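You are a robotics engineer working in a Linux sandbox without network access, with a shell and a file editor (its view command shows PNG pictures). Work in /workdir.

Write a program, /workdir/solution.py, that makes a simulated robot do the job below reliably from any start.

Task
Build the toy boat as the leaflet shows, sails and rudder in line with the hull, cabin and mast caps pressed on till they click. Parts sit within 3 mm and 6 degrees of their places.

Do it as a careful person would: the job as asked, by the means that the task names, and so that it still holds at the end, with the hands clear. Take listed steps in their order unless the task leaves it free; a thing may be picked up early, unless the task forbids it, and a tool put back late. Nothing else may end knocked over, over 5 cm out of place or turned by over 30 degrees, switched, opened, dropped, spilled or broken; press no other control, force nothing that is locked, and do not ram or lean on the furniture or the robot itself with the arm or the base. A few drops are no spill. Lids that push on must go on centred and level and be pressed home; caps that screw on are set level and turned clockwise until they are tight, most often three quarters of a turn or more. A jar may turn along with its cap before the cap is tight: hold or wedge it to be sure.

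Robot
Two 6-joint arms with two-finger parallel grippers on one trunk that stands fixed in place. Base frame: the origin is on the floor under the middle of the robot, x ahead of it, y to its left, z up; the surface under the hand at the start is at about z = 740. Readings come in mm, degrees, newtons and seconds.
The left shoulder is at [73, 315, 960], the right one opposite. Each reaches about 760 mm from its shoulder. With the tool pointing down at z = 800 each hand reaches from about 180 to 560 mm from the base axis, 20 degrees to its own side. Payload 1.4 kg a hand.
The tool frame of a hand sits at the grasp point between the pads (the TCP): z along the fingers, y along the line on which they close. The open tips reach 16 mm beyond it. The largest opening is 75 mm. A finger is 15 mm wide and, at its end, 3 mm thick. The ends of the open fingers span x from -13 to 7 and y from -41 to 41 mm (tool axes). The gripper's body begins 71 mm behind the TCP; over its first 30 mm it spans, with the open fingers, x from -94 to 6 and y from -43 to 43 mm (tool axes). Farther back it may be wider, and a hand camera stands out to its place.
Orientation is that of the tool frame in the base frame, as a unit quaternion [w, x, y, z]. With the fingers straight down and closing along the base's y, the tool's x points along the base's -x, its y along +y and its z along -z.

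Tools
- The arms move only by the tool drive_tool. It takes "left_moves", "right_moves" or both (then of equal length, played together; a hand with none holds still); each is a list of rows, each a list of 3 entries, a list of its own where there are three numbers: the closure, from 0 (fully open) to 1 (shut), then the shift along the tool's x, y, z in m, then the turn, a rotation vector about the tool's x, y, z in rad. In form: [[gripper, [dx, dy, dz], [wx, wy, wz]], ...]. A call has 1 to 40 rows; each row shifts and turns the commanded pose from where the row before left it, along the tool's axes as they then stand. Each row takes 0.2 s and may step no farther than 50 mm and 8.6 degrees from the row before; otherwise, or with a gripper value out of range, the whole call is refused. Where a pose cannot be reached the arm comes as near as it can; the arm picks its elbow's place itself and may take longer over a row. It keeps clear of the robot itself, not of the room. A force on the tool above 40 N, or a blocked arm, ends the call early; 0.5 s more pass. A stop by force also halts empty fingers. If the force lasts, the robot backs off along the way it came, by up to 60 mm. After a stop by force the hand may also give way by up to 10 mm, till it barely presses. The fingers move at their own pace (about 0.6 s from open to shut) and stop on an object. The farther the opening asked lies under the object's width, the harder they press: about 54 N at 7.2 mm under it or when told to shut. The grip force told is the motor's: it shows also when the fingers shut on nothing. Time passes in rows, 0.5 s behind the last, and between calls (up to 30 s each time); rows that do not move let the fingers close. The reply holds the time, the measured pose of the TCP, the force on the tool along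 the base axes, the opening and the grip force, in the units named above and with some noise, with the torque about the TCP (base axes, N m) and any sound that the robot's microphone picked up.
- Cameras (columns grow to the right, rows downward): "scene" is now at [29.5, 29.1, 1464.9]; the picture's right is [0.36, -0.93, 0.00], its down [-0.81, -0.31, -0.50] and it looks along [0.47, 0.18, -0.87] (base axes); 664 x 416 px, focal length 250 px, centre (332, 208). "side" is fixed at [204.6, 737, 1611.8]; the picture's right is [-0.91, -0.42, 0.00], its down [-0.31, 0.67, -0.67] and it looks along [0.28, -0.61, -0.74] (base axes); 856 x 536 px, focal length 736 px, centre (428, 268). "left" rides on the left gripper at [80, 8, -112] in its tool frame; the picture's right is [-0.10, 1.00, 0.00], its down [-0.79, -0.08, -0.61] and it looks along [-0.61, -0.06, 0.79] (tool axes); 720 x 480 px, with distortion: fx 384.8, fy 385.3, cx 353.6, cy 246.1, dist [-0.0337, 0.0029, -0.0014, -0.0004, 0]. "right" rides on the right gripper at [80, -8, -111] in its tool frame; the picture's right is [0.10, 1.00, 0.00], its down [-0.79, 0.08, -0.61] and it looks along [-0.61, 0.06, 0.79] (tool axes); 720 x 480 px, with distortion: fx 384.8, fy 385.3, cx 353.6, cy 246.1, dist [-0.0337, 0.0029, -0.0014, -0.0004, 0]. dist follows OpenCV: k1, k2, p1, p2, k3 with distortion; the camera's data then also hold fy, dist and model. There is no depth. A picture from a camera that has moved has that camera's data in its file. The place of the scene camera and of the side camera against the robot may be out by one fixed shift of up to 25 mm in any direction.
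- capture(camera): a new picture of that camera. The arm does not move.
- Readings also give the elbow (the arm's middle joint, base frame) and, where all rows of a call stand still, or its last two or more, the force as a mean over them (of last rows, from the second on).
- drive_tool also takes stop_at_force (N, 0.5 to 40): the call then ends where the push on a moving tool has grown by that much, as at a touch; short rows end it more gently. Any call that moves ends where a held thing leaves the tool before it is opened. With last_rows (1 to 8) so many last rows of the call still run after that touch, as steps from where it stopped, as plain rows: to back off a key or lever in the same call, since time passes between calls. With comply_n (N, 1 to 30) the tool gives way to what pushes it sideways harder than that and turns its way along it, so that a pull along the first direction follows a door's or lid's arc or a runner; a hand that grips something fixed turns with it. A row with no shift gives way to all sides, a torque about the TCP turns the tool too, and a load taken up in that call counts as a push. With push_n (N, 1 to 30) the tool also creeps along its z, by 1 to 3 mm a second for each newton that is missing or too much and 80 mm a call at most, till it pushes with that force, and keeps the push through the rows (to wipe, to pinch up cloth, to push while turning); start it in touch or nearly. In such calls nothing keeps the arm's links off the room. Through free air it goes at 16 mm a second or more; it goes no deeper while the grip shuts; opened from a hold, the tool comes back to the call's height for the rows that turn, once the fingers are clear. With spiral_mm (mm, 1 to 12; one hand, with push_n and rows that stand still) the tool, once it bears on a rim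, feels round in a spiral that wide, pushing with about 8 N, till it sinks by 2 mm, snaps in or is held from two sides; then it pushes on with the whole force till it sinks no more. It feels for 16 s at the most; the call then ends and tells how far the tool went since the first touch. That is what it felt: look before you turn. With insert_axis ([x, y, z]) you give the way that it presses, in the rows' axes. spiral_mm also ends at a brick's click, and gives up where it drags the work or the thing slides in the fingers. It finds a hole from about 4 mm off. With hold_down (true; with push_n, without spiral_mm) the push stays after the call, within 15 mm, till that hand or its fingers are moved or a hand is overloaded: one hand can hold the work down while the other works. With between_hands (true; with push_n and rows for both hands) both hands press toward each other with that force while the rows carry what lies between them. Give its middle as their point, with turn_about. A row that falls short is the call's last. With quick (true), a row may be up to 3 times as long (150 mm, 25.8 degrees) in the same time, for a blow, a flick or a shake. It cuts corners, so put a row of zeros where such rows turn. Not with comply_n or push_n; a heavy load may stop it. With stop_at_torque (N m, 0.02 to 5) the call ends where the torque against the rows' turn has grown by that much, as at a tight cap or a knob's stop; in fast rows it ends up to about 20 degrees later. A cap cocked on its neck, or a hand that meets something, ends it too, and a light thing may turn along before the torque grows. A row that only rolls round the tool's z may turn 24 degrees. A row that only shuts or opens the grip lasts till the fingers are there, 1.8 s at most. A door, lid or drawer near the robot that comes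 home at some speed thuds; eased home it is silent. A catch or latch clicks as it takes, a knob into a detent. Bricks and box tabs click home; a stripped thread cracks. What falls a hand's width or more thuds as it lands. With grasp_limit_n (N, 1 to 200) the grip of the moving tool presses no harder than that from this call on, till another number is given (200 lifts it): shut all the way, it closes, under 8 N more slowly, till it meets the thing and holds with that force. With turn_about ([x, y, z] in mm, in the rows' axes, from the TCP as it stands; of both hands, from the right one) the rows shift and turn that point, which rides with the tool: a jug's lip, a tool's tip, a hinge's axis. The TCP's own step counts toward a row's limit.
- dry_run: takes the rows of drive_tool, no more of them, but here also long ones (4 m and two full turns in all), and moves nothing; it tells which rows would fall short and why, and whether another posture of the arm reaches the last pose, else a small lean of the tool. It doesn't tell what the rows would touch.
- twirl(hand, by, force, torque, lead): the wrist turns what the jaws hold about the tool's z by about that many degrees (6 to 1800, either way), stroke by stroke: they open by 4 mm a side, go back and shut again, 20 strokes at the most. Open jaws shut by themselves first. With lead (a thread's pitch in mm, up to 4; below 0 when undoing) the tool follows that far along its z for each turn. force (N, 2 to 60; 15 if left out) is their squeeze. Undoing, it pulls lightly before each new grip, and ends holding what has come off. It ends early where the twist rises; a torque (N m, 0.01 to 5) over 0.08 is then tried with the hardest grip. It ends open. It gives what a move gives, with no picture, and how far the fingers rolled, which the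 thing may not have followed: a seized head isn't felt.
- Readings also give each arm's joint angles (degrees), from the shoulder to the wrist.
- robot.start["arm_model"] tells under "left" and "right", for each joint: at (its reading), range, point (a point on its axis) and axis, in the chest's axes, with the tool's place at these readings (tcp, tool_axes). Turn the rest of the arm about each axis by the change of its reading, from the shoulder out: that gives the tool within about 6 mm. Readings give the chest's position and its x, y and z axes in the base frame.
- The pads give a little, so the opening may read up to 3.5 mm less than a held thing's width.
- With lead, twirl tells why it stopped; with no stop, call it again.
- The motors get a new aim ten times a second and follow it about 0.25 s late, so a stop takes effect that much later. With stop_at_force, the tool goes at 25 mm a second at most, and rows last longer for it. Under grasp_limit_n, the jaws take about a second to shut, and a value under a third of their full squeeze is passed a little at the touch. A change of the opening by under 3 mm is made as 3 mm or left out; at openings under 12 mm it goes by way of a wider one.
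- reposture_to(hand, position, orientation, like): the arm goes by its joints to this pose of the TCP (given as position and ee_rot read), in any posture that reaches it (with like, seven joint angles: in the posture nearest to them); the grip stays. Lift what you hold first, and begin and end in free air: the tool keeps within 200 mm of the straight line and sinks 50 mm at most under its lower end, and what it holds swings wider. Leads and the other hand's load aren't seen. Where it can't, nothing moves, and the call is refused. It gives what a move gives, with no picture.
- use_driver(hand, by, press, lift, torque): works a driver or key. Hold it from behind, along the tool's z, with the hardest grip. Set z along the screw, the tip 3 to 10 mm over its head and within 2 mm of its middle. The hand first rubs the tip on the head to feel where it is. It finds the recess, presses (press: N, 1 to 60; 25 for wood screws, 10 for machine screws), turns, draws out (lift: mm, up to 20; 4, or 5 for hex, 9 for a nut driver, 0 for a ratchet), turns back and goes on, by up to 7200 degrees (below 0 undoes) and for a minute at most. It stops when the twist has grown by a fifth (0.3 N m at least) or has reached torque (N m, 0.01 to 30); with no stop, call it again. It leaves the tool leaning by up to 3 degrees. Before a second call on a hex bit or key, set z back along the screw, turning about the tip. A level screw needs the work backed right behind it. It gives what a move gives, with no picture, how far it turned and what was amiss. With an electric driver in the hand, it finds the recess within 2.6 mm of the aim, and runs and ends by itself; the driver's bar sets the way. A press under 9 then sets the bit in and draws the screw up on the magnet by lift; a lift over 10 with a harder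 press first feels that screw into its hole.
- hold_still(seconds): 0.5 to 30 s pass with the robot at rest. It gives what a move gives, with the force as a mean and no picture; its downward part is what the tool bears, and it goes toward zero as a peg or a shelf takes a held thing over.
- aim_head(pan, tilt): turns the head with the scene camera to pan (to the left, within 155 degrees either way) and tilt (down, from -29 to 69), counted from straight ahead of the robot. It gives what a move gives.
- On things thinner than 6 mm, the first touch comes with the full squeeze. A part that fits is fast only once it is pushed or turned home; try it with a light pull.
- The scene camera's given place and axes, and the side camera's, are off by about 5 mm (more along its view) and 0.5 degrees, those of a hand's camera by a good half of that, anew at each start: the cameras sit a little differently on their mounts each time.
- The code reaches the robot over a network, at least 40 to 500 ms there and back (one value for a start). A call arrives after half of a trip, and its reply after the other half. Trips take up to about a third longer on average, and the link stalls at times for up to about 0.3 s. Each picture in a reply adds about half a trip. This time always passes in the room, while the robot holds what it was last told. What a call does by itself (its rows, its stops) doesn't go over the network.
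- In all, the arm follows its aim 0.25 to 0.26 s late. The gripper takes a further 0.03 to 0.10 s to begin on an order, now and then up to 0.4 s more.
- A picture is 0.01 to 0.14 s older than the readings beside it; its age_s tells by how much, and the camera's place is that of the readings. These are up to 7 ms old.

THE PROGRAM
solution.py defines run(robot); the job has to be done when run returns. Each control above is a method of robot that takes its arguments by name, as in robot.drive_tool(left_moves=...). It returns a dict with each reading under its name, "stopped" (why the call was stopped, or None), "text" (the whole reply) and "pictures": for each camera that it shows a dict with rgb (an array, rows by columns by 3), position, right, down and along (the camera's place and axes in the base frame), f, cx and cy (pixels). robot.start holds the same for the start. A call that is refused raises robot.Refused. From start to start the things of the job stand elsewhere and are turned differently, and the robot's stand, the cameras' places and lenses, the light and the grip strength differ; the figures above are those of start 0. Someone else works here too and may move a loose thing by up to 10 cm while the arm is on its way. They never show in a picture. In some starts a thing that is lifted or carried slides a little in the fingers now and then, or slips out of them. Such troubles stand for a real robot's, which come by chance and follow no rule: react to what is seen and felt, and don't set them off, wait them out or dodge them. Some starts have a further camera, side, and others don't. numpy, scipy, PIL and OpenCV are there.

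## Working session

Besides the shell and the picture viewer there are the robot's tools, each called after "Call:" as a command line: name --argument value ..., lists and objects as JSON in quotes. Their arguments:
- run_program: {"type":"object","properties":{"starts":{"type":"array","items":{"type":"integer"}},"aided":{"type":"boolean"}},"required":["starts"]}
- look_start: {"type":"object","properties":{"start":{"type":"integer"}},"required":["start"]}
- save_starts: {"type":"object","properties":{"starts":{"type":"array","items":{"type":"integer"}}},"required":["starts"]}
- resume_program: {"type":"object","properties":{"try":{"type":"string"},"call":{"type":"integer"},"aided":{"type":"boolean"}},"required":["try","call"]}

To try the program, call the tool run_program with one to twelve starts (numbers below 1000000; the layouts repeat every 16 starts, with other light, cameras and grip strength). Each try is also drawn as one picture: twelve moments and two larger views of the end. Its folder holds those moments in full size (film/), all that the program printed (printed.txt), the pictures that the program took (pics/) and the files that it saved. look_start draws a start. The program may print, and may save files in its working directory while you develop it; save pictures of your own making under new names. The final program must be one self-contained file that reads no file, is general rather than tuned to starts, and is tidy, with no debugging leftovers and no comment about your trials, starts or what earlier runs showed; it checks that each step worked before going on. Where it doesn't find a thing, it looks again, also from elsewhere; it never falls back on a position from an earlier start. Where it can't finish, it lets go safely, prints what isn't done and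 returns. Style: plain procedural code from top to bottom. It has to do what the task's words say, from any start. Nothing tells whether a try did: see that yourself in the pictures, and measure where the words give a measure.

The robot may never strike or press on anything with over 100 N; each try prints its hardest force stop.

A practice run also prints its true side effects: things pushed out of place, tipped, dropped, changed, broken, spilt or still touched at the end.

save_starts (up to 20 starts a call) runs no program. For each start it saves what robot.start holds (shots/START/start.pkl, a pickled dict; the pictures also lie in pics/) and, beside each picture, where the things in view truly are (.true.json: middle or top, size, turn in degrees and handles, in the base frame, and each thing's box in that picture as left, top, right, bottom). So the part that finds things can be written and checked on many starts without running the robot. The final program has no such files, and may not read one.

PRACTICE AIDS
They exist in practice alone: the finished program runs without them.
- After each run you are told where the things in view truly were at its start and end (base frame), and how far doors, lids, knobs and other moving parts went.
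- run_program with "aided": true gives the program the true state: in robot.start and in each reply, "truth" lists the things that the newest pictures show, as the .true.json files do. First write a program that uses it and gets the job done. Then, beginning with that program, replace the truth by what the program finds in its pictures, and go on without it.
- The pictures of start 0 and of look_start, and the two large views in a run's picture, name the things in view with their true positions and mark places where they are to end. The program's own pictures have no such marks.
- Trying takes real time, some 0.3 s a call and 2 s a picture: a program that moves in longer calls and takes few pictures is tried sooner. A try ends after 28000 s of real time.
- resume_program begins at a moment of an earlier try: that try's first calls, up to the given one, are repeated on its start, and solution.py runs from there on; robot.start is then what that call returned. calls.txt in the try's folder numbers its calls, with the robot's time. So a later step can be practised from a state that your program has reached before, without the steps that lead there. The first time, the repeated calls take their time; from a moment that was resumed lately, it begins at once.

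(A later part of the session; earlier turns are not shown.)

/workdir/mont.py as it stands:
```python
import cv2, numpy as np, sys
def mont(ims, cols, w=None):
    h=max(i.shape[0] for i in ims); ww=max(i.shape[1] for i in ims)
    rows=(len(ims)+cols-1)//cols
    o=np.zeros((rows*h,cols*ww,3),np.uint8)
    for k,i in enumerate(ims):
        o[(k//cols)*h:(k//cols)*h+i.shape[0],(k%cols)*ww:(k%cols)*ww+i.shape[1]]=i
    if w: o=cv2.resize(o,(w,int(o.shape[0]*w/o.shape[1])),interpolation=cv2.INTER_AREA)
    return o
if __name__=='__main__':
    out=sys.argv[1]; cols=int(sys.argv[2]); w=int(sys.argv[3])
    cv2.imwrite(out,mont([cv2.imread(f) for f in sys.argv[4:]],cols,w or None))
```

```bash
cd /workdir; cat src/g_hand.py
```

```text
# ---------------------------------------------------------------- picking and placing

NIP = pose((0, 0, -12))
AROUND = np.arange(-180, 180, 15)
HOVER = 22.0


def hold(nip, width, headings=(0,), swings=AROUND, rolls=(0,), spare=9.0, squeeze=200, cost=0.0):
    """A way to hold a thing: the fingertips close on the point nip, on one of the headings in the thing's axes.

    The hand may come turned by one of the swings and rolls; the thing then turns to fit the fingers.
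    """
    return Bag(nip=np.array(nip, float), width=width, headings=headings, skews=grid(swings, rolls), spare=spare,
               squeeze=squeeze, cost=cost)


def spun(angles):
    return pose(R=rot(np.multiply.outer(angles, UP)))


def strain(arm, tools, lift, opening, bodies):
    """How awkward it is to take the tool straight down to each of these poses; infinite where it can't be done."""
    q = joints_for(arm, raised(tools.reshape(-1, 1, 4, 4), np.array([0, 0.4, 1]) * lift))
    room = leeway(q).min(1)
    cost = np.where(room > 0, 6 / (np.abs(room) + 3), np.inf)
    able = np.flatnonzero(room > 0)
    for k in np.array_split(able, 1 + len(able) // 60) if len(able) and bodies else ():
        gap = arm_gaps(arm, q[k].reshape(-1, 6), opening, bodies).reshape(len(k), 3, -1).min(1)
        cost[k] += np.where(gap.min(1) > 0.8, (15 / (gap[:, :-1] ** 2 + 1)).sum(1), np.inf)
    return cost.reshape(tools.shape[:-2])


def takes(cell, arm, thing, way):
    """The grips of a way to hold a thing; for each, the best pose to pick it with and what that costs."""
    if any(a.held for a in cell.arms):
        grip = inv(thing.T)[None]
        return grip, world(thing) @ grip, np.array([0 if arm.held is thing and arm.way is way else np.inf])
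    options = grid(way.headings, (-10, 0, 10, 20, 28, 36, 42, 47, 52, 60))
    grips = aimed(way.nip, options[:, 0], options[:, 1]) @ NIP
    skews = spun(way.skews[:, 0]) @ pose(way.nip, rot(way.skews[:, 1:] * (1, 0, 0))) @ pose(-way.nip)
    tools = world(thing) @ skews @ grips[:, None]
    cost = strain(arm, tools, thing.lift, min(way.width + 2 * way.spare, WIDE), obstacles(cell))
    cost += (way.skews[:, 0] / 35) ** 2 * bool(thing.period) + (tools[..., 2, 1] / 0.15) ** 2
    foot = apply(inv(grips @ arm.mount), [(0, 0, -thing.lead - 4)])
    cost += way.cost + ((options[:, 1:] - 20) / 30) ** 2 + 2.5 * (np.abs(foot[..., 1]) > 0.6 * foot[..., 2])
    best = cost.argmin(1), np.arange(len(cost))
    return grips, tools[best[::-1]], cost[best[::-1]]


def plan_move(cell, thing, seats, costs, lift, in_turn=False):
    """The best arm and grip to take a thing to one of the seats, each with its cost; None if there is none.

    With in_turn, each seat is reached by way of those before it.
    """
    best, bodies = None, [b for b in obstacles(cell) if b not in family(cell, thing)]
    for arm, way in ((a, w) for a in cell.arms for w in thing.holds):
        grips, tools, taking = takes(cell, arm, thing, way)
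        able = np.flatnonzero(np.isfinite(taking))
        if len(able):
            leaving = strain(arm, seats @ grips[able, None], lift, way.width + 12, bodies)
            total = taking[able, None] + costs + (np.maximum.accumulate(leaving, 1) if in_turn else leaving)
            i, j = np.unravel_index(total.argmin(), total.shape)
            if total[i, j] < (best.cost if best else np.inf):
                best = Bag(arm=arm, way=way, grip=grips[able[i]], tool=inv(world(thing)) @ tools[able[i]],
                           seat=seats[j], cost=total[i, j])
    return best


def plan_step(cell, step):
    """The best way to take a step's part to its seat, turned as little as may be."""
    turns, period = np.array(step.turns, float), step.part.period
    costs = (wrap(turns, period) / 25) ** 2 if period else 0 * turns
    return plan_move(cell, step.part, world(step.seat) @ spun(turns), costs, step.mouth + step.guide + HOVER - 6)


def root_of(thing):
    return lineage(thing)[-1]


def grasp(cell, thing, plan):
    """Bring the fingers round a thing, by sight, and close them."""
    arm, way, base = plan.arm, plan.way, root_of(thing)
    travel(cell, other(cell, arm), PARKED)
    arm.closure = 1 - min(way.width + 2 * way.spare, WIDE) / WIDE
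    travel(cell, arm, joints_for(arm, raised(world(thing) @ plan.tool, thing.lift)))
    if thing.parent:
        stir(thing, 0.3, (0.5, 0.5, 4 * (thing.period == 360)))
    for mm in (4, 1):
        stir(base, np.where(np.abs(base.T[2, :3]) > 0.9, 0, mm), np.where(np.abs(base.T[2, :3]) > 0.9, mm / 2, 0))
        if belied(look(cell, [arm], [base]), thing) and thing.parent and mm > 1:
            lose(thing)
            raise Trouble(f"the {thing.name} is not where it was")
        reach(cell, arm, raised(world(thing) @ plan.tool, 22))
    slide(cell, arm, raised(world(thing) @ plan.tool, 7))
    slide(cell, arm, world(thing) @ plan.tool, pace=4, stop_at_force=10)
    note("at grip", thing.name, untwist(inv(world(thing) @ plan.tool) @ world(arm.tool)))
    if apart(world(arm.tool), world(thing) @ plan.tool) > 7:
        raise Trouble(f"the fingers are blocked at the {thing.name}")
    set_opening(cell, arm, 0, grasp_limit_n=way.squeeze)
    note("gripped", arm.opening, way.width)
    if not way.width - 4 < arm.opening < way.width + 2.5:
        set_opening(cell, arm, way.width + 2 * way.spare)
        reach(cell, arm, raised(world(arm.tool), thing.lift), 5)
        if not thing.parent or thing.parent is cell.block:
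            lose(thing)
        raise Trouble(f"the fingers missed the {thing.name}")
    nip = apply(inv(world(arm.tool)) @ world(thing), way.nip) * (1, 0, 1)
    thing.parent, thing.T = arm.tool, inv(plan.grip)
    thing.T[:3, 3] += nip - apply(thing.T, way.nip)
    loosen(thing, (1.5, 0.7, 1.5), (1.5 + 20 * abs(world(arm.tool)[2, 1]), 2, 3), inv(thing.T) @ inv(NIP))
    arm.held, arm.way = thing, way


def look_at_load(cell, arms, things=(), mm=3.0):
    """Look at what the first of the arms holds, which may have slid in its fingers, and at these further things."""
    thing = arms[0].held
    stir(thing, mm * np.array([1, 0.1, 1]), mm * np.array([0.2, 1.4, 0.2]))
    look(cell, arms, [thing, *things])
    note("in hand", thing, arms[0], mm)


def pick(cell, thing, plan):
    """Take a thing and lift it clear, unless the hand holds it already."""
    arm = plan.arm
    if not arm.held:
        grasp(cell, thing, plan)
        top = raised(world(arm.tool), thing.lift)
        slide(cell, arm, top, pace=8)
        reach(cell, arm, top, 5)
        if plan.way.squeeze < 200:
            set_opening(cell, arm, 0, grasp_limit_n=200)
    look_at_load(cell, [arm])


def let_go(cell, arm, parent, clear):
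    """Open the fingers and draw the hand straight up. The thing that it held now sits on the parent."""
    thing, arm.held = arm.held, None
    thing.parent, thing.T = parent, (inv(world(parent)) if parent else pose()) @ world(thing)
    set_opening(cell, arm, arm.way.width + 12)
    reach(cell, arm, raised(world(arm.tool), clear), 5)


def shift(cell, thing, plan):
    """Take a thing to another place on the table."""
    if plan is None:
        raise Trouble(f"the {thing.name} is out of reach")
    arm = plan.arm
    pick(cell, thing, plan)
    travel(cell, arm, np.clip(joints_for(arm, raised(plan.seat, thing.lift) @ inv(thing.T)), LOW, HIGH))
    look_at_load(cell, [arm])
    reach(cell, arm, raised(plan.seat, 10) @ inv(thing.T))
    slide(cell, arm, raised(plan.seat, -5) @ inv(thing.T), pace=4, stop_at_force=9)
    note("down", world(thing)[:3, 3], tilt_of(world(thing)))
    let_go(cell, arm, None, 45)
    on_table(thing, placed(*thing.T[:2, 3], TABLE, yaw_of(thing.T)), 3, 3)
    look(cell, [arm], [thing])


def misfit(thing, seat):
    """How far a thing's leading end lies beside the axis of its seat, how high the thing is over it, and its turn."""
    T = inv(world(seat)) @ world(thing)
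    return Bag(aside=apply(T, (0, 0, -thing.lead))[:2], height=T[2, 3], tilt=tilt_of(T),
               turn=wrap(yaw_of(T), thing.period) if thing.period else 0.0)


def over(thing, seat, height):
    """The pose of the tool at which the thing in its fingers is so high over a seat."""
    return raised(world(seat), height) @ inv(thing.T)


def entrance(step, seat):
    """A seat, shifted under the tip of its mast if it has one, for a mast leans a little in its socket."""
    tip = apply(inv(world(seat)) @ world(step.mast), (0, 0, 150)) if step.mast else np.zeros(3)
    return frame(pose(tip * (1, 1, 0)), seat)


def watch(cell, arm, seat, step, eye):
    """Bring the other arm to where it sees the mouth of a seat across this eye's line of sight. Returns the arms that look."""
    helper, mouth = other(cell, arm), apply(world(seat), (0, 0, step.mouth - step.part.lead + 8))
    sight = np.degrees(np.arctan2(*(mouth - world(eye)[:3, 3])[1::-1]))
    avoid = ghost(arm, over(step.part, seat, 0)) + ghost(arm, over(step.part, seat, step.clear))
    return [arm] + [helper] * go_look(cell, helper, mouth, across=sight, avoid=avoid)


def swoop(cell, arm, origin, seat, start, end, pace):
    """Come straight down over a seat, till a touch. With an origin, the hand first goes from there to the start.

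    Returns the posture last aimed at, and whether the hand was held back.
    """
    heights = np.linspace(start, end, 2 + int((start - end) / pace))
    q = joints_for(arm, over(arm.held, seat, heights))
    if origin is not None:
        follow(cell, arm, np.linspace(origin, q[0], 4))
    stopped = follow(cell, arm, q, stop_at_force=7)["stopped"]
    height = misfit(arm.held, seat).height
    return q[np.abs(heights - height).argmin() if stopped else -1], bool(stopped) or height > end + 3


def lower(cell, arm, seat, step):
    """Take the part in a hand down into its seat by sight. Returns the arms that look on.

    Each correction is followed by a run-up, so that the joints' friction acts alike. A hand that bears on the rim
    is bent aside, so it is corrected from where it was aimed rather than from where it is.
    """
    thing, base, target = step.part, root_of(seat), step.mast or seat
    arms = watch(cell, arm, seat, step, arm.eye)
    stir(base, (3, 3, 0), (0, 0, 1.5))
    look_at_load(cell, arms, [base])
    aim, stuck, misses, waited = arm.q, False, 0, 0
    for _ in range(36):
        off = misfit(thing, entrance(step, seat))
        if step.mouth - 2.5 < off.height < step.mouth + 8 and not stuck and doubt(thing, target)[:2].max() > 0.7:
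            arms = watch(cell, arm, seat, step, other(cell, arm).eye)
            look(cell, arms, [thing, base])
        mouth = entrance(step, seat)
        mouth.T[:2, 3] += 0.25 * min(misses, 4) * (misses > 1) * np.array([np.cos(2.4 * misses), np.sin(2.4 * misses)])
        off = misfit(thing, mouth)
        note("off", off.aside, off.height - step.mouth, off.tilt, off.turn, stuck, doubt(thing, target)[:3])
        error = max(np.linalg.norm(off.aside), off.tilt / 2.5, abs(off.turn) / 2.5)
        if off.height < (step.mouth - 2.5 if step.click else 2.5):
            return arms
        if off.height < step.mouth - 2.5:
            aim, stuck = swoop(cell, arm, arm.q, seat, off.height + 6 * stuck, max(off.height - 45, -2), 3.5)
        elif not stuck and off.height < step.mouth + 8 and error < min(0.55 + 0.12 * waited, 1.3):
            aim, stuck = swoop(cell, arm, None, mouth, off.height, step.mouth - 5, 1.5)
            misses, waited = misses + stuck, 0
        else:
            hover = step.mouth + 4 + step.guide * (stuck or error > 2 or off.height > step.mouth + 20)
            origin = aim + (arm.q - aim) * (0 if stuck else 0.7 if error < 1.5 else 1)
            aim, stuck = swoop(cell, arm, origin, mouth, hover + 10, hover, 2.0)
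            waited += 1
        if step.mast:
            stir(step.mast, 0.1, np.array([1, 1, 0]) * (1.2 if stuck or off.height > step.mouth + 12 and misses else 0.35))
        stir(base, (0.4, 0.4, 0), (0, 0, 0.2))
        look_at_load(cell, arms, [base], 1.0 if stuck else 0.3)
    raise Trouble(f"the {thing.name} does not go in")


def press_home(cell, arm, step):
    """Press the part in a hand onto its seat; one that clicks, harder each time till it does."""
    way = (world(arm.tool)[:3, :3].T @ -UP).tolist()
    for force in (10, 17, 24, 30) if step.click else (8,):
        drive(cell, {arm: still(arm, 6)}, push_n=force, insert_axis=way)
        note("pressed", force, misfit(arm.held, step.seat).height, arm.force)
        if cell.clicked:
            break
    slide(cell, arm, raised(world(arm.tool), np.clip(arm.force[2] / 4, 0, 9)))


def leave(cell, arm, step):
    """Let go of a part in its seat."""
    step.fast |= cell.clicked
    let_go(cell, arm, root_of(step.seat), step.clear)


def insert(cell, step, plan):
    """Take a part to its seat and put it in. Returns the arms whose cameras see it there."""
    if plan is None:
        raise Trouble(f"the {step.part.name} is out of reach")
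    arm, thing, base = plan.arm, step.part, root_of(step.seat)
    note("plan", thing.name, plan.arm.name, plan.cost, rotvec(plan.grip @ pose(R=DOWN)), yaw_of(plan.seat), plan.way.nip)
    seat = frame(inv(world(base)) @ plan.seat, base)
    pick(cell, thing, plan)
    seat.T = inv(world(base)) @ (plan_step(cell, step) or Bag(seat=world(seat))).seat
    travel(cell, other(cell, arm), PARKED)
    travel(cell, arm, np.clip(joints_for(arm, over(thing, seat, step.mouth + step.guide + HOVER)), LOW, HIGH))
    cell.clicked = step.fast = False
    arms = lower(cell, arm, seat, step)
    if step.click and not cell.clicked:
        press_home(cell, arm, step)
    leave(cell, arm, step)
    return arms


def adjust(cell, step, off):
    """Take hold of a part in its seat once more, turn it in line with the hull and press it down."""
    thing, base = step.part, root_of(step.seat)
    turns = np.linspace(off.turn, 0, 2 + int(abs(off.turn) / 15)) if thing.period == 360 else np.array([off.turn])
    seats = world(thing) @ spun(turns - off.turn)
    plan = plan_move(cell, thing, seats, np.abs(turns) / 2, step.clear, in_turn=True)
    if plan is None:
        raise Trouble(f"the {thing.name} is out of reach")
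    arm, goal = plan.arm, frame(inv(world(base)) @ plan.seat, base)
    note("adjust", thing.name, arm.name, plan.cost, off.turn, yaw_of(inv(world(step.seat)) @ plan.seat))
    grasp(cell, thing, plan)
    cell.clicked = False
    for _ in range(4 * (thing.period == 360)):
        stir(base, (1, 1, 0), (0, 0, 0.5))
        look_at_load(cell, [arm], [base], 1.0)
        turn, axis = misfit(thing, goal).turn, pose(world(thing)[:3, 3])
        note("turn", turn)
        if abs(turn) < 1.2:
            break
        arc = axis @ spun(np.linspace(0, -turn, 3 + int(abs(turn) / 3))) @ inv(axis)
        follow(cell, arm, joints_for(arm, arc @ world(arm.tool)))
    if off.height > 1.5 or step.click:
        press_home(cell, arm, step)
    leave(cell, arm, step)
    return [arm]
```

```bash
cd /workdir; cat src/h_job.py; cat src/x_log.py src/x_run.py mk.sh build.sh lg.sh show.py sub.py
```

```text
# ---------------------------------------------------------------- the job


def make_cell(robot):
    """The robot and the things of the job, none of them found yet."""
    cell = Bag(robot=robot, arms=[make_arm(robot, "left", 1), make_arm(robot, "right", -1)], things=[], clicked=False, moved=0.0)
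    cell.room = frame(pose(), None, ROOM, "room")
    cell.head = Bag(balance=130.0, eye=loosen(frame(pose(), loosen(frame(pose()), 12, 0)), 3, 0.4))

    def thing(name, shape, period, holds, rests=(pose(),), home=None, lift=50, lead=0):
        t = frame(pose() if home is None else home, None if home is None else cell.block, shape, name)
        t.known, t.period, t.holds, t.rests, t.home, t.lift, t.lead = False, period, holds, rests, home, lift, lead
        cell.things.append(loosen(t, (0.5, 0.5, 0.3), (0.7, 0.7, 4 * bool(period))))
        return t

    cell.hull = thing("hull", HULL, 360, [hold((AFT_X, 0, 53), 20, AROUND, [0])])
    cell.block = thing("rigging block", BLOCK, 360, [])
    cell.ballast = thing("ballast", BALLAST, 0, [hold((0, 0, 27.5), 23.6)])
    cell.cabin = thing("cabin", CABIN, 180, [hold((0, 0, 11), 43, (0, 180), (-12, 0, 12), spare=14),
                                             hold((0, 0, 11), 51.4, (90, 270), (-12, 0, 12), spare=12, cost=0.5)])
    cell.ring = thing("life ring", RING, 0, [hold((0, 0, 8.8), 41.6)])
    cell.caps = [thing("mast cap", CAP, 0, [hold((0, 0, 11), 18)]) for _ in range(2)]
    cell.masts = [thing("mast", MAST, 0, [hold((0, 0, 105), 9.7)], home=placed(x, -47.5, 12)) for x in (15, -45)]
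    by_tube = [hold((0, 0, 94), 16.2, np.add.outer((0, 180), span(28, 14)).ravel(), [0], spare=7)]
    cell.sails = [thing(paint + " sail", sail_shape(paint), 360, by_tube, home=twist((19.7, y, BLOCK_TOP, 0, -1.3, 0)), lift=55)
                  for paint, y in (("red", 52.6), ("white", 2.7))]
    by_head = [hold((-5, 0, 9.5), 11.2, (0, 180), span(12, 12), spare=10),
               hold((-5, 0, 9.5), 11.2, (0, 180), (-24, 24), spare=24),
               hold((-30, 0, 12.5), 11.8, [180], span(21, 7), (-23, -18, -12, -6, 6, 12, 18, 23), spare=19, squeeze=25, cost=3)]
    cell.rudder = thing("rudder", RUDDER, 360, by_head, home=placed(64.3, 52.6, BLOCK_TOP, 180), lead=20)
    return cell


def make_step(part, seat, mouth, turns=AROUND, mast=None, guide=0, click=False, clear=50):
    """A part with its seat, the height over the seat at which it enters, and the turns with which it may be put in."""
    return Bag(part=part, seat=seat, mouth=mouth, turns=turns, mast=mast, guide=guide, click=click, clear=clear, fast=False)


def leaflet(cell):
    """The steps, in the leaflet's order."""

    def at(x, z):
        return frame(placed(x, 0, z), cell.hull)

    rigs = list(zip((FORE_X, AFT_X), cell.masts, cell.sails, cell.caps))
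    steps = [make_step(cell.ballast, at(WELL_X, DECK - 18), 18),
             make_step(cell.cabin, at(WELL_X, DECK), 5.5, (0, 180), click=True),
             make_step(cell.rudder, at(RUDDER_X, DECK), 20, span(24, 12)), make_step(cell.ring, at(BOLLARD_X, DECK), 18)]
    steps += [make_step(mast, at(x, DECK), 26, clear=65) for x, mast, _, _ in rigs]
    steps += [make_step(sail, at(x, SOCKET_TOP), 115, span(90, 15), mast, guide=9) for x, mast, sail, _ in rigs]
    return steps + [make_step(cap, at(x, DECK + 140.4), 9.6, mast=mast, click=True) for x, mast, _, cap in rigs]


def in_rack(cell, part):
    """The step that would put a part back on the rigging block."""
    return make_step(part, frame(part.home, cell.block), part.lift - 20, span(12, 12) if part.period else AROUND, clear=65)


def berths(cell):
    """Poses on the table for both arms to work on the hull, with their costs: where it is, and the best for each heading."""
    left, right = cell.arms
    options = np.vstack([np.r_[cell.hull.T[:2, 3], yaw_of(cell.hull.T)],
                         grid(range(310, 500, 20), range(-80, 200, 20), range(-180, 180, 15))])
    T = pose(np.c_[options[:, :2], np.full(len(options), TABLE)], rot(options[:, 2:] * UP))
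    points = apply(T, [(x, 0, 0) for x in (FORE_X, AFT_X, BOLLARD_X)])
    to_left, to_right = (np.linalg.norm(points - arm.stand[:3, 3] * (1, 1, 0) - TABLE * UP, axis=-1) for arm in cell.arms)
    cost = ((np.maximum(to_left[:, :2] - 400, 0) / 45) ** 2 + (np.maximum(330 - to_left[:, :2], 0) / 40) ** 2).sum(1)
    cost += ((np.maximum(to_right - 470, 0) / 80) ** 2).sum(1)
    cost += (wrap(options[:, 2] + 70) / 60) ** 2 + np.r_[0, 1.5 + (wrap(options[1:, 2] - options[0, 2]) / 130) ** 2]
    rim = apply(T, np.vstack([HULL[0].v[:16], grid(range(-180, 130, 20), (-35, 0, 35), [DECK])]) - (0, 0, 30))
    loose = [t for t in cell.things if t.parent is None and t not in (cell.hull, cell.block)]
    gap = gaps(rim, 0, [cell.block] + loose)
    cost += np.where((rim[..., 0].min(1) > 225) & (gap[:, 0] > 45), 0, np.inf) + (gap[:, 0] < 54)
    cost += (2.5 * (gap[:, 1:-1] < 30) + 0.7 * (gap[:, 1:-1] < 54)).sum(1)
    order = np.r_[0, 1 + np.argsort(cost[1:].reshape(-1, 24), 0)[:25].T.ravel() * 24 + np.repeat(np.arange(24), 25)]
    T, cost, rudder = T[order], cost[order], np.full(len(order), 30.0 * (cell.rudder.parent is not cell.hull))
    for arm, way in ((a, w) for a in cell.arms for w in cell.rudder.holds if rudder.any()):
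        grips, _, taking = takes(cell, arm, cell.rudder, way)
        for grip, price in zip(grips[np.isfinite(taking)], taking[np.isfinite(taking)]):
            rudder = np.minimum(rudder, price + strain(arm, T @ placed(RUDDER_X, 0, DECK) @ grip, 45, 0, None))
    best = np.r_[0, 1 + (cost + rudder)[1:].reshape(24, 25).argmin(1) + 25 * np.arange(24)]
    return T[best], (cost + rudder)[best]


def free_spots(cell, thing, keep_off):
    """Upright poses on the table, clear of all things and of these further bodies, with a cost for each."""
    options = grid(range(290, 520, 35), range(-520, 520, 35), AROUND[::3] if thing.period else [0])
    T = pose(np.c_[options[:, :2], np.full(len(options), TABLE)], rot(options[:, 2:] * UP))
    bodies = [b for b in obstacles(cell) if b is not thing] + keep_off
    gap = gaps(apply(T, grid([-25, 25], [-25, 25], [15])), 0, bodies)[:, :-1].min(1)
    cost = np.min([np.abs(np.linalg.norm(T[:, :2, 3] - arm.stand[:2, 3], axis=1) - 380) for arm in cell.arms], 0) / 60
    cost += np.linalg.norm(T[:, :2, 3] - world(thing)[:2, 3], axis=1) / 150
    order = [i for i in np.argsort(cost) if gap[i] > 50][:24]
    T, cost = T[order], cost[order]
    if thing.period:
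        return T, cost
    return (T[:6, None] @ pose(R=rot(np.multiply.outer(AROUND[::2], UP)))).reshape(-1, 4, 4), np.repeat(cost[:6], 12)


def put_aside(cell, part, keep_off=()):
    """Put a part back on the rigging block, or stand it on a free spot of the table."""
    if part.home is None:
        shift(cell, part, plan_move(cell, part, *free_spots(cell, part, list(keep_off)), part.lift))
    else:
        step = in_rack(cell, part)
        insert(cell, step, plan_step(cell, step))


def find_lost(cell, things):
    for thing in things:
        if not thing.known:
            search(cell, thing)


def moor(cell):
    """Bring the hull, in one move or more, to where both arms can work on it, and move parts that lie there."""
    loose = [cell.cabin, cell.ring, cell.ballast] + cell.caps
    find_lost(cell, [cell.block, cell.hull] + loose)
    for _ in range(3):
        if not any(arm.held for arm in cell.arms):
            T, cost = berths(cell)
            plan = plan_move(cell, cell.hull, T[1:], cost[1:], cell.hull.lift)
            stay = cost[0] <= cost[1:].min() + cell.moved or plan is None or cost[0] < plan.cost
            cell.berth = frame(T[0] if stay else plan.seat, None, HULL)
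            note("berth", cell.berth.T[:2, 3], yaw_of(cell.berth.T), cost[0], cost[1:].min(), plan and plan.cost, stay)
            if stay:
                return
        for part in sorted(loose, key=lambda t: t.parent is None):
            in_way = gaps(apply(world(part), skin(part.shape, 10))[None], 0, [cell.berth])[0, 0] < 28
            if part.parent is not cell.hull and (part.parent or in_way):
                put_aside(cell, part, [cell.berth])
        shift(cell, cell.hull, plan_move(cell, cell.hull, cell.berth.T[None], 0, cell.hull.lift))
        cell.moved = 2.0


def sits(cell, step, arms=()):
    """Whether a part is seen in its seat: by these arms from where they are, or else from other sides."""
    part, base = step.part, root_of(step.seat)
    T = step.seat.T @ (entrance(step, step.seat).T if step.click else pose())
    T = T @ spun(yaw_of(inv(world(step.seat)) @ world(part)) * bool(arms))
    heights = np.array([0, 0.5, 1]) * step.mouth if step.click else np.zeros(1)
    stir(base, (0.5, 0.5, 0), (0, 0, 0.3))
    if arms and seen_on(cell, arms, part, base, [T]):
        return True
    poses = [raised(T, height) @ spun(yaw) for height in heights for yaw in (range(0, 360, 6) if part.period == 360 else [0])]
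    for arm in look_round(cell, apply(world(step.seat), (0, 0, max(s.v[:, 2].max() for s in part.shape) - 5))):
        stir(base, (3, 3, 0), (0, 0, 1.5))
        if seen_on(cell, [arm], part, base, poses):
            return True
    return False


def find_part(cell, step):
    """Find a part that was lost: in its seat or its rack if it was last over one of them, or else on the table."""
    part = step.part
    for place in [step] + [in_rack(cell, part) for _ in range(part.home is not None)]:
        if np.linalg.norm((world(place.seat) - part.T)[:2, 3]) < 25 and sits(cell, place):
            return
    search(cell, part)


def fit_part(cell, step):
    """Do one step of the leaflet, or what is left of it, and see that the part sits as it should."""
    part, arms = step.part, ()
    find_lost(cell, [cell.hull, cell.block])
    if not part.known:
        find_part(cell, step)
    if part.parent is not cell.hull:
        plan = plan_step(cell, step)
        if plan is None and part.parent is not cell.block:
            put_aside(cell, part)
        if plan is None and apart(cell.hull.T, cell.berth.T) > 30:
            moor(cell)
        arms = insert(cell, step, plan or plan_step(cell, step))
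    for tried in range(5):
        if not sits(cell, step, arms):
            lose(part)
            raise Trouble(f"the {part.name} is not in its seat")
        off = misfit(part, step.seat)
        note("result", part.name, off.aside, off.height, off.tilt, off.turn, step.fast)
        down = off.height < 2.2 if step.fast or not step.click else tried and off.height < 0.8
        if down and (abs(off.turn) < 2.5 or part.period != 360):
            return
        arms = adjust(cell, step, off)
    raise Trouble(f"the {part.name} does not sit right")


def review(cell, steps):
    """Look the whole boat over, and do again what has come undone."""
    find_lost(cell, [cell.hull])
    spot = world(cell.hull)[:3, 3] + 100 * UP
    arms = [arm for arm in cell.arms if go_look(cell, arm, spot, distances=(330, 400, 470), heading=bearing(arm, spot))]
    stir(cell.hull, (3, 3, 0), (0, 0, 1.5))
    for step in steps:
        stir(step.part, 0.3, (0.3, 0.3, 4 * (step.part.period == 360)))
    lines = look(cell, arms, [cell.hull])
    for step in steps:
        note("review", step.part.name, support(lines, [step.part]), misfit(step.part, step.seat).turn)
        if belied(lines, step.part) or abs(misfit(step.part, step.seat).turn) > 3:
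            persist(cell, fit_part, step)


def persist(cell, task, *details, tries=7):
    """Try a task till it works, backing off after each trouble."""
    for tried in range(tries):
        try:
            if tried:
                back_off(cell)
            return task(cell, *details)
        except (Trouble, cell.robot.Refused) as trouble:
            note("TROUBLE", str(trouble), cell)
            reason = str(trouble)
    raise Trouble(reason)


def empty_hands(cell):
    """Set down what a hand still holds: in a proper place, or else on what lies below it."""
    for arm in cell.arms:
        try:
            if arm.held:
                back_off(cell)
                put_aside(cell, arm.held)
        except Trouble:
            if arm.held:
                slide(cell, arm, raised(world(arm.tool), TABLE - world(arm.tool)[2, 3]), pace=5, stop_at_force=9)
                let_go(cell, arm, None, 60)


def park(cell):
    for arm in cell.arms:
        travel(cell, arm, PARKED)


def run(robot):
    cell = make_cell(robot)
    steps = leaflet(cell)
    tasks = [("finding the parts", survey), ("setting the hull ready", moor)]
    tasks += [(f"fitting the {step.part.name}", fit_part, step) for step in steps]
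    tasks += [("looking the boat over", review, steps), ("drawing the hands back", park)]
    for done, (_, *task) in enumerate(tasks):
        try:
            persist(cell, *task)
        except Trouble as trouble:
            print(f"Stopped: {trouble}. Not done: {', '.join(name for name, *_ in tasks[done:])}.")
            break
    else:
        print("The boat is built.")
        return
    for task in (empty_hands, park):
        try:
            persist(cell, task, tries=2)
        except Trouble as trouble:
            print(f"Also: {trouble}.")
import pickle, time, os, sys
np.set_printoptions(precision=1,suppress=True,linewidth=200)
LOG=open('log.txt','w'); T0=time.time(); COUNT=[0,0]; CELL=[None]
def P(*a): print(f'[{COUNT[1]} {time.time()-T0:.0f}]',*a,file=LOG,flush=True)
def draw(v,lines,s=1):
    im=np.ascontiguousarray(np.clip(v.rgb[:,:,::-1]*125,0,255).astype(np.uint8))
    im=cv2.resize(im,None,fx=2,fy=2,interpolation=cv2.INTER_CUBIC)
    for o in lines:
        if o.view is not v: continue
        for k,q in enumerate(project(v,apply(world(o.body),o.point))):
            good=abs(o.miss[k])<1.2 and o.sure[k]>.12
            cv2.circle(im,tuple(np.round(((q+.5)*2-.5)*16).astype(int)),20,(0,255,0) if good else (255,0,255),-1,cv2.LINE_AA,4)
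    return im[::-1,::-1] if v.rgb.shape[1]==720 else im
def note(kind,*a):
    if kind=='look':
        views,lines,bodies=a; COUNT[0]+=1; txt=[]
        for i,v in enumerate(views):
            cv2.imwrite(f'v{COUNT[0]:03d}_{i}.jpg',draw(v,lines))
            mine=[o for o in lines if o.view is v]
            txt.append(' '.join('%s %d/%.2f'%(b.name.replace(' ','_'),*support(mine,[b])) for b in bodies if any(o.body is b for o in mine)))
        P(f'look v{COUNT[0]:03d}',' || '.join(txt))
    elif kind=='seek':
        t,score,good,share,v,lines=a
        if share>.5: P('seek',t.name,'%.2f %d %.2f'%(score,good,share),t.T[:3,3],round(yaw_of(t.T)))
    elif kind=='travel':
        arm,goal,way,reply=a
        if reply['stopped'] or np.abs(goal-arm.q).max()>2.5: P('travel',arm.name,len(way),goal,arm.q-goal,reply['stopped'])
    elif kind=='in hand':
        thing,arm,mm=a
        if mm>1: P('in hand',apply(NIP@thing.T,arm.way.nip),np.round(np.degrees(np.arctan2(*-thing.T[[0,2],2])),1),np.round(np.degrees(np.arcsin(thing.T[1,2])),1))
    elif kind=='TROUBLE':
        P('TROUBLE',a[0]); print('TROUBLE',COUNT[1],a[0]); save_state(a[1],'trouble')
    else: P(kind,*[np.round(x,1) if isinstance(x,(float,np.floating)) else x for x in a])
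class Spy:
    def __init__(s,robot): s.robot=robot; s.start=robot.start; s.Refused=robot.Refused; s.truth={}
    def __getattr__(s,name):
        f=getattr(s.robot,name)
        def call(**k):
            r=f(**k); COUNT[1]+=1
            for t in r.get('truth',[]):
                c=np.array(t['centre']); old=s.truth.setdefault(t['name'],[])
                if t['name'] not in ('leaflet',) and all(np.linalg.norm(c-o)>12 for o in old):
                    if len(old) and not any(a.held and a.held.name.split()[-1] in t['name'] for a in CELL[0].arms): P('  truth',t['name'],c,t['yaw'],t['tilt'])
                    old.append(c)
            extra=[l for l in r.get('text','').split('\n') if not l.startswith(('left_','right_','left joints','right joints','chest','head','time_s','stops so far')) and l.strip()]
            if extra and name!='capture': P('  says',' / '.join(extra)[:330])
            return r
        return call
def save_state(cell,tag):
    robot=cell.robot; cell.robot=None
    pickle.dump((plain(cell),),open(f'state_{COUNT[1]:04d}_{tag}.pkl','wb')); cell.robot=robot; P('== state',tag)
def plain(cell):
    seen={}; out=[]
    def enc(x):
        if isinstance(x,Bag):
            if id(x) not in seen:
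                seen[id(x)]=len(out); d={}; out.append(d); d.update({k:enc(v) for k,v in x.__dict__.items()})
            return ('@bag',seen[id(x)])
        if isinstance(x,list): return [enc(v) for v in x]
        if isinstance(x,tuple): return tuple(enc(v) for v in x)
        return x
    return enc([cell,BELIEF]),out,COUNT[1]
def load_state(path,robot):
    root,out,n=pickle.load(open(path,'rb'))[0]; bags=[Bag() for _ in out]
    def dec(x):
        if isinstance(x,tuple) and len(x)==2 and isinstance(x[0],str) and x[0]=='@bag': return bags[x[1]]
        if isinstance(x,list): return [dec(v) for v in x]
        if isinstance(x,tuple): return tuple(dec(v) for v in x)
        return x
    for b,d in zip(bags,out): b.__dict__.update({k:dec(v) for k,v in d.items()})
    cell,belief=dec(root); BELIEF.__dict__.update(belief.__dict__); cell.robot=robot; COUNT[1]=n
    return cell
def report(cell):
    for t in cell.things: T=world(t); P('  ',t.name,t.known,T[:3,3],round(yaw_of(T),1),round(tilt_of(T),1),doubt(t))
    for a in cell.arms: P('  ',a.name,untwist(inv(a.stand)@a.base.T),np.array([rotvec(f.T)@x for f,x in zip(a.slacks,a.axes)]),untwist(inv(a.mount)@a.eye.T),doubt(a.tool,cell.hull))
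def run(robot):
    robot=Spy(robot)
    if RESUME: new=make_cell(Bag(start=pickle.load(open('/workdir/shots/0/start.pkl','rb')))); nsteps=leaflet(new)
    cell=load_state(RESUME,robot) if RESUME else make_cell(robot)
    if RESUME:
        for a,b in zip(cell.things,new.things): a.holds,a.rests,a.shape,a.lift=b.holds,b.rests,b.shape,b.lift
        for k,v in new.__dict__.items(): cell.__dict__.setdefault(k,v)
        for a,b in zip(cell.steps,nsteps): a.__dict__.update({k:v for k,v in b.__dict__.items() if k not in('part','seat','mast','fast')}); a.seat.T=b.seat.T
        for a in cell.arms:
            if a.held: a.way=min(a.held.holds,key=lambda w:np.linalg.norm(w.nip-a.way.nip)+abs(w.width-a.way.width))
    CELL[0]=cell
    if not RESUME:
        cell.steps=leaflet(cell); cell.stage=0
    else:
        back_off(cell)
    steps=cell.steps
    tasks=[('survey',survey),('moor',moor)]+[(st.part.name.split()[-1],fit_part,st) for st in steps]+[('review',review,steps),('park',park)]
    try:
        while cell.stage-2<UPTO and cell.stage<len(tasks):
            name,*task=tasks[cell.stage]; persist(cell,*task); cell.stage+=1; save_state(cell,name)
        print('DONE',cell.stage,COUNT[1])
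    except Trouble as t:
        print('FAILED',name,t); P('FAILED',name,t)
        for task in (empty_hands,park): persist(cell,task,tries=2)
    finally: report(cell)
#!/bin/bash
# mk.sh [state-file] [upto] [runner]
cd /workdir; echo "RESUME='${1:+$(realpath $1)}'; UPTO=${2:-99}" > /tmp/cfg.py; ./build.sh /tmp/cfg.py src/x_log.py ${3:-src/x_run.py}
#!/bin/bash
# build.sh [extra files]: solution.py from the sources, with dev files behind
cd /workdir; : > solution.py
for f in src/[a-h]_*.py "$@"; do cat $f >> solution.py; printf '\n\n' >> solution.py; done
python - <<'P'
s=open('/workdir/solution.py').read().rstrip()+'\n'; open('/workdir/solution.py','w').write(s); compile(s,'solution.py','exec')
P
#!/bin/bash
# lg.sh RUN [from-pattern] [to-pattern]
d=$(ls -d /workdir/runs/$1* | tail -1)
sed -n "/${2:-.}/,/${3:-@@@}/p" $d/log.txt | sed 's/: the force on the tool changed.*//; s/  */ /g' | cut -c1-${W:-200}
import sys,cv2,numpy as np
# show.py run cols name[:x0,y0,x1,y1] ...
from mont import mont
import glob
d=sorted(glob.glob('/workdir/runs/'+sys.argv[1]+'*'))[-1]; cols=int(sys.argv[2]); ims=[]
W=1560//cols
for a in sys.argv[3:]:
    n,*b=a.split(':'); im=cv2.imread(f'{d}/{n}.jpg') if n[0]=='v' else cv2.imread(glob.glob(f'{d}/{n}*')[0])
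    if b: x0,y0,x1,y1=map(int,b[0].split(',')); im=im[y0:y1,x0:x1]
    k=min(W/im.shape[1],W*.75/im.shape[0]); im=cv2.resize(im,None,fx=k,fy=k,interpolation=cv2.INTER_AREA if k<1 else cv2.INTER_CUBIC)
    cv2.putText(im,n,(5,18),0,.6,(0,255,255),2); ims.append(im)
cv2.imwrite('/workdir/view/a.png',mont(ims,cols))
def sub(f,a,b,n=1):
    f='/workdir/src/'+[x for x in __import__('os').listdir('/workdir/src') if x.startswith(f)][0]
    s=open(f).read(); assert a in s,(f,a); open(f,'w').write(s.replace(a,b) if n==0 else s.replace(a,b,n))
def between(f,a,b,new):
    f='/workdir/src/'+[x for x in __import__('os').listdir('/workdir/src') if x.startswith(f)][0]
    s=open(f).read(); i=s.index(a); j=s.index(b,i+1) if b else len(s); open(f,'w').write(s[:i]+new+s[j:])
```

```bash
cd /workdir; ./lg.sh 019 'state sail' | tail -90 | cut -c1-220; ls runs/019_start11 | head -80
```

```text
[400 543] pressed 24 0.7 [-2.5 -6.2 23. ]
[401 547] pressed 30 -3.5 [-5. -8. 28.2]
[403 550] truth mast cap [472. 89. 756.] -78.0 115
[403 550] says heard: thud, thud
[404 550] truth mast cap [449. 62. 749.] -21.0 88
[406 552] look v040 hull 115/0.98 cabin 38/1.00 life_ring 19/0.95 mast_cap 1/0.02 mast 5/0.36 red_sail 15/0.19 white_sail 48/0.94 rudder 15/0.94 || hull 19/0.56 mast_cap 2/0.08 mast 2/1.00 mast 7/0.37
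[406 552] seen on mast cap hull 3.0 0.04
[409 557] look v041 hull 65/0.86 cabin 53/1.00 life_ring 24/1.00 mast_cap 0/0.00 mast 7/0.50 mast 11/0.61 red_sail 99/0.64 white_sail 102/0.94 rudder 27/0.87
[409 557] seen on mast cap hull 0.0 0.00
[411 560] look v042 hull 105/0.99 cabin 63/0.93 life_ring 13/1.00 mast_cap 9/0.27 mast 8/0.57 mast 8/0.73 red_sail 28/0.54 white_sail 21/0.95
[411 560] seen on mast cap hull 9.0 0.27
[413 563] look v043 hull 120/0.80 cabin 65/0.93 life_ring 27/0.96 mast_cap 3/0.08 mast 2/0.29 mast 8/0.32 red_sail 94/0.61 white_sail 98/0.83 rudder 37/0.80
[413 563] seen on mast cap hull 3.0 0.08
[413 563] TROUBLE the mast cap is not in its seat
[413 563] == state trouble
[415 565] look v044 hull 64/0.81 cabin 55/1.00 life_ring 23/0.96 mast_cap 0/0.00 mast 5/0.42 mast 9/0.47 red_sail 98/0.63 white_sail 104/0.93 rudder 30/0.91
[415 565] seen on mast cap hull 0.0 0.00
[417 568] look v045 hull 101/0.99 cabin 66/0.97 life_ring 15/1.00 mast_cap 1/0.03 mast 1/0.50 mast 8/0.80 red_sail 38/0.69 white_sail 27/0.96
[417 568] seen on mast cap hull 1.0 0.03
[419 571] look v046 hull 123/0.81 cabin 67/0.96 life_ring 28/1.00 mast_cap 2/0.06 mast 2/0.25 mast 8/0.32 red_sail 94/0.62 white_sail 99/0.82 rudder 39/0.87
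[419 571] seen on mast cap hull 2.0 0.06
[422 577] seek mast cap 0.80 14 0.88 [446.8 59. 740. ] 0
[422 577] seek mast cap 0.75 8 1.00 [502.7 161. 740. ] 0
[422 577] plan mast cap right 0.9 [ 0. -28. 0.] 75.2 [ 0. 0. 11.]
[424 580] look v047 mast_cap 35/0.64
[424 580] seek mast cap 0.66 36 0.65 [447.2 60.1 740. ] -1
[424 580] seek mast cap 0.62 6 1.00 [499.7 160.4 740. ] 0
[424 580] TROUBLE the mast cap is not where it was
[424 580] == state trouble
[427 586] seek mast cap 0.81 11 0.61 [443.6 61.4 740. ] 0
[427 586] seek mast cap 0.78 10 1.00 [500. 161.3 740. ] 0
[430 591] seek mast cap 0.84 17 0.85 [448.1 60. 740. ] 0
[430 591] seek mast cap 0.75 9 1.00 [503.1 160.7 740. ] 0
[430 592] plan mast cap right 0.9 [ 0. -28. 0.] 75.2 [ 0. 0. 11.]
[432 594] look v048 mast_cap 37/0.66
[434 595] look v049 mast_cap 31/0.53
[434 596] TROUBLE the mast cap is not where it was
[434 596] == state trouble
[437 602] seek mast cap 0.78 7 1.00 [499.5 161.9 740. ] 0
[440 607] seek mast cap 0.85 14 0.70 [447.7 61.1 740. ] 0
[440 607] seek mast cap 0.75 8 1.00 [502.1 162. 740. ] 0
[442 609] seek mast cap 0.81 15 0.94 [447.2 59.4 740. ] 0
[442 609] seek mast cap 0.74 8 1.00 [501.7 160.8 740. ] 0
[442 609] plan mast cap right 0.9 [ 0. -28. 0.] 75.2 [ 0. 0. 11.]
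[444 612] look v050 mast_cap 35/0.64
[444 612] seek mast cap 0.66 37 0.67 [447.1 60. 740. ] 0
[444 612] TROUBLE the mast cap is not where it was
[444 612] == state trouble
[447 618] seek mast cap 0.79 11 1.00 [499.8 161.9 740. ] 0
[447 618] seek mast cap 0.77 9 0.53 [444.4 61.6 740. ] 0
[450 623] seek mast cap 0.84 15 0.75 [448. 60.8 740. ] 0
[450 623] seek mast cap 0.76 9 1.00 [502.2 161.2 740. ] 0
[450 624] plan mast cap right 0.9 [ 0. -28. 0.] 75.2 [ 0. 0. 11.]
[452 626] look v051 mast_cap 38/0.68
[454 627] look v052 mast_cap 32/0.53
[454 627] TROUBLE the mast cap is not where it was
[454 627] == state trouble
[457 633] seek mast cap 0.80 7 1.00 [499.6 162.3 740. ] 0
[460 638] seek mast cap 0.85 14 0.70 [447.6 61.4 740. ] 0
[460 638] seek mast cap 0.75 8 1.00 [501.9 162.3 740. ] 0
[462 640] seek mast cap 0.80 13 0.81 [447.1 60.5 740. ] 0
[462 640] seek mast cap 0.73 7 1.00 [502.3 162.2 740. ] 0
[462 641] plan mast cap right 0.9 [ 0. -28. 0.] 75.2 [ 0. 0. 11.]
[464 643] look v053 mast_cap 33/0.59
[464 643] seek mast cap 0.65 35 0.62 [447.2 60. 740. ] -1
[464 643] TROUBLE the mast cap is not where it was
[464 643] == state trouble
[467 649] seek mast cap 0.80 13 0.68 [444.6 61.5 740. ] 0
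[467 649] seek mast cap 0.79 8 1.00 [499.6 162. 740. ] 0
[470 654] seek mast cap 0.84 15 0.75 [447.7 61. 740. ] 0
[470 654] seek mast cap 0.76 8 1.00 [502.5 162.2 740. ] 0
[470 654] plan mast cap right 0.9 [ 0. -28. 0.] 75.2 [ 0. 0. 11.]
[472 657] look v054 mast_cap 37/0.65
[472 657] TROUBLE the mast cap is not where it was
[472 657] == state trouble
[472 657] FAILED cap the mast cap is not where it was
[473 660] hull True [310.4 43.7 740. ] -89.8 0.1 [7.5 7.5 0.2 0.1 0.1 3.7]
[473 660] rigging block True [471. 567.2 740. ] -57.3 0.1 [2.2 2.3 0.2 0.1 0.1 0.4]
[473 660] ballast True [310. 23. 761.6] -75.1 0.3 [7.5 7.6 0.4 0.9 1.1 3.7]
[473 660] cabin True [310.3 23.8 780.3] 89.6 0.4 [7.5 7.6 0.2 0.1 0.1 3.7]
[473 660] life ring True [310. 124.9 780. ] -90.0 0.3 [7.5 9.2 0.2 0.4 0.4 3.7]
[473 660] mast cap False [447.7 61. 740. ] 0.0 0.0 [4.5 4.4 0.2 0.1 0.1 8.1]
[473 660] mast cap True [499.1 162.2 740. ] -0.1 0.0 [1.7 1.5 0.2 0.1 0.1 8. ]
[473 660] mast True [310.4 -30.6 779.2] -75.2 1.3 [7.6 8.8 0.3 0.2 0.3 3.7]
[473 660] mast True [310.3 78.9 779.1] -60.2 0.2 [7.6 7.8 0.3 0.2 0.2 3.7]
[473 660] red sail True [311.2 -30.7 806.7] -89.5 2.9 [7.5 8.9 0.4 0.2 0.1 3.7]
[473 660] white sail True [310.7 78.9 806.5] -88.2 2.5 [7.5 7.8 0.4 0.2 0.1 3.7]
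[473 660] rudder True [309.6 180.7 780.2] -90.0 2.5 [ 7.5 11.6 0.4 0.2 0.3 3.7]
[473 660] left [-5.5 2. 2.1 0. -0.5 0.1] [-0.2 0.5 0.3 -1.1 -0.5 -0.8] [ 0.3 -2.5 0.9 0.4 0.1 -0.2] [23.3 25.6 5. 0.7 0.2 3.6]
[473 660] right [-6.7 0. 0.9 -0.2 -1. 0.2] [ 0.4 1.1 -0.3 -0.8 1.9 -1.3] [ 2.4 -0.5 0.1 0.2 0. -0. ] [27.1 29.6 4.6 0.7 0.3 3.6]
calls.txt
film
film.png
log.txt
pics
printed.txt
solution.py
state_0313_sail.pkl
state_0355_sail.pkl
state_0413_trouble.pkl
state_0424_trouble.pkl
state_0434_trouble.pkl
state_0444_trouble.pkl
state_0454_trouble.pkl
state_0464_trouble.pkl
state_0472_trouble.pkl
v001_0.jpg
v002_0.jpg
v003_0.jpg
v004_0.jpg
v004_1.jpg
v005_0.jpg
v005_1.jpg
v006_0.jpg
v006_1.jpg
v007_0.jpg
v007_1.jpg
v008_0.jpg
v008_1.jpg
v009_0.jpg
v009_1.jpg
v010_0.jpg
v010_1.jpg
v011_0.jpg
v011_1.jpg
v012_0.jpg
v012_1.jpg
v013_0.jpg
v013_1.jpg
v014_0.jpg
v014_1.jpg
v015_0.jpg
v015_1.jpg
v016_0.jpg
v016_1.jpg
v017_0.jpg
v018_0.jpg
v019_0.jpg
v020_0.jpg
v020_1.jpg
v021_0.jpg
v021_1.jpg
v022_0.jpg
v022_1.jpg
v023_0.jpg
v023_1.jpg
v024_0.jpg
v024_1.jpg
v025_0.jpg
v025_1.jpg
v026_0.jpg
v026_1.jpg
v027_0.jpg
v027_1.jpg
v028_0.jpg
v029_0.jpg
v030_0.jpg
v031_0.jpg
v031_1.jpg
v032_0.jpg
v032_1.jpg
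v033_0.jpg
v033_1.jpg
v034_0.jpg
v034_1.jpg
v035_0.jpg
v035_1.jpg
v036_0.jpg
v036_1.jpg
v037_0.jpg
```

```bash
cd /workdir; cat dev.py t_plan.py; ls; cat runs/019_start11/printed.txt | tail -20
```

```text
import sys,pickle,glob,json,time
for f in sorted(glob.glob('/workdir/src/[a-h]_*.py')): exec(compile(open(f).read(),f,'exec'))
from mont import mont
np.set_printoptions(precision=2,suppress=True,linewidth=170)
def draw(v,lines,s=2,box=None,flip=False):
    im=cv2.resize(np.clip(v.rgb[:,:,::-1]*125,0,255).astype(np.uint8),None,fx=s,fy=s,interpolation=cv2.INTER_CUBIC); allp=[]
    for o in lines:
        if o.view is not v: continue
        px=project(v,apply(world(o.body),o.point)); allp.append(px)
        for k,q in enumerate(px):
            good=hasattr(o,'miss') and abs(o.miss[k])<1.2 and o.sure[k]>.12
            cv2.circle(im,tuple(np.round(((q+.5)*s-.5)*16).astype(int)),16,(0,255,0) if good else (255,0,255),-1,cv2.LINE_AA,4)
    if box is None and allp:
        a=np.vstack(allp); box=np.r_[np.maximum(a.min(0)-15,0),a.max(0)+15].astype(int)
    if box is not None: im=im[int(box[1]*s):int(box[3]*s),int(box[0]*s):int(box[2]*s)]
    return im[::-1,::-1].copy() if flip else im
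def tile(ims,cols,w,h):
    o=[]
    for i in ims:
        k=min(w/i.shape[1],h/i.shape[0]); o.append(cv2.resize(i,None,fx=k,fy=k,interpolation=cv2.INTER_AREA if k<1 else cv2.INTER_LINEAR))
    return mont(o,cols)
NAMES={'boat hull':'hull','rigging block':'rigging block','ballast weight':'ballast','life ring':'life ring','boat cabin':'cabin','mast cap':'mast cap'}
def things(s):
    seen={}
    for f in glob.glob(f'/workdir/shots/{s}/pics/*.true.json'):
        for t in json.load(open(f))['things']: seen[(t['name'],tuple(t['centre']))]=t
    return list(seen.values())
def fresh(): BELIEF.frames=[]; BELIEF.cover=np.zeros((0,0))
def shot(s):
    fresh(); d=pickle.load(open(f'/workdir/shots/{s}/start.pkl','rb'))
    return make_cell(Bag(start=d,capture=lambda camera:d))
def true_cell(s):
    cell=shot(s); todo=list(cell.things)
    for t in things(s):
        m=[x for x in todo if x.name==NAMES.get(t['name'])]
        if m: on_table(m[0],placed(*t['centre'][:2],740,t['yaw']),1,1); todo.remove(m[0])
    for t in cell.things: t.known=True
    return cell
def note(*a): pass
def state(path):
    g={}; src=open('/workdir/src/x_log.py').read(); exec(src[src.index('def load_state'):src.index('def report')].replace('COUNT[1]=n',''),globals()); return load_state(path,None)
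def handview(cell,arm,im):
    return Bag(rgb=np.zeros((480,720,3)),fx=384.8,fy=385.3,cx=353.6,cy=246.1,dist=np.array([-0.0337,0.0029,-0.0014,-0.0004,0]),eye=arm.eye)
def wire(im,v,body,col=(0,255,255),shape=None):
    for s in shape or body.shape:
        px=project(v,apply(world(body),s.v)); px=np.array([1439,959])-((px+.5)*2-.5)
        for a,b in s.edges[:,:2]: cv2.line(im,tuple(px[a].astype(int)),tuple(px[b].astype(int)),col,1,cv2.LINE_AA)
from dev import *
def desc(p):
    if p is None: return 'NONE'
    z=p.grip[:3,2]; return f"{p.arm.name[0].upper()}{np.degrees(np.arccos(-z[2])):.0f}/{p.cost:.1f}"+(f"r{np.degrees(np.arcsin(p.tool[2,1])):.0f}" if abs(p.tool[2,1])>.05 else '')
def simulate(cell):
    t0=time.time(); out=[]
    for a in cell.arms: set_reading(a,chain(a,PARKED,False)[-1])
    for k in range(3):
        T,cost=berths(cell); p=plan_move(cell,cell.hull,T[1:],cost[1:],50)
        if cost[0]<=cost[1:].min()+2*(k>0) or p is None or cost[0]<p.cost: out.append(f'stay {cost[0]:.1f}/{cost[1:].min():.1f}'); break
        b=frame(p.seat,None,HULL); out.append(f"{b.T[:2,3].round()} {yaw_of(b.T):.0f} "+desc(p))
        for t in [t for t in [cell.cabin,cell.ring,cell.ballast]+cell.caps if gaps(apply(world(t),skin(t.shape,10))[None],0,[b])[0,0]<28]:
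            p=plan_move(cell,t,*free_spots(cell,t,[frame(b.T,None,HULL)]),t.lift); out.append('away '+t.name+' '+desc(p))
            if p: t.T=p.seat
        cell.hull.T=b.T
    for st in leaflet(cell):
        p=plan_step(cell,st); out.append(st.part.name.split()[-1][:4]+' '+desc(p)+(f"t{yaw_of(inv(world(st.seat))@p.seat):.0f}" if p and st.part.period==360 else '')+('low' if p and p.way.nip[2]==72 else ''))
        st.part.parent,st.part.T=st.seat.parent,st.seat.T
    return f'{time.time()-t0:.0f}s '+' | '.join(out)
if __name__=='__main__':
    for s in map(int,sys.argv[1:]): print(s,simulate(true_cell(s)),flush=True)
build.sh
dev.py
lg.sh
mk.sh
mont.py
old
pics
runs
shots
show.py
solution.py
src
start0
sub.py
summ.py
t_plan.py
t_scene.py
t_way.py
tonefit.py
view
zoom.py
TROUBLE 413 the mast cap is not in its seat
TROUBLE 424 the mast cap is not where it was
TROUBLE 434 the mast cap is not where it was
TROUBLE 444 the mast cap is not where it was
TROUBLE 454 the mast cap is not where it was
TROUBLE 464 the mast cap is not where it was
TROUBLE 472 the mast cap is not where it was
FAILED cap the mast cap is not where it was
```

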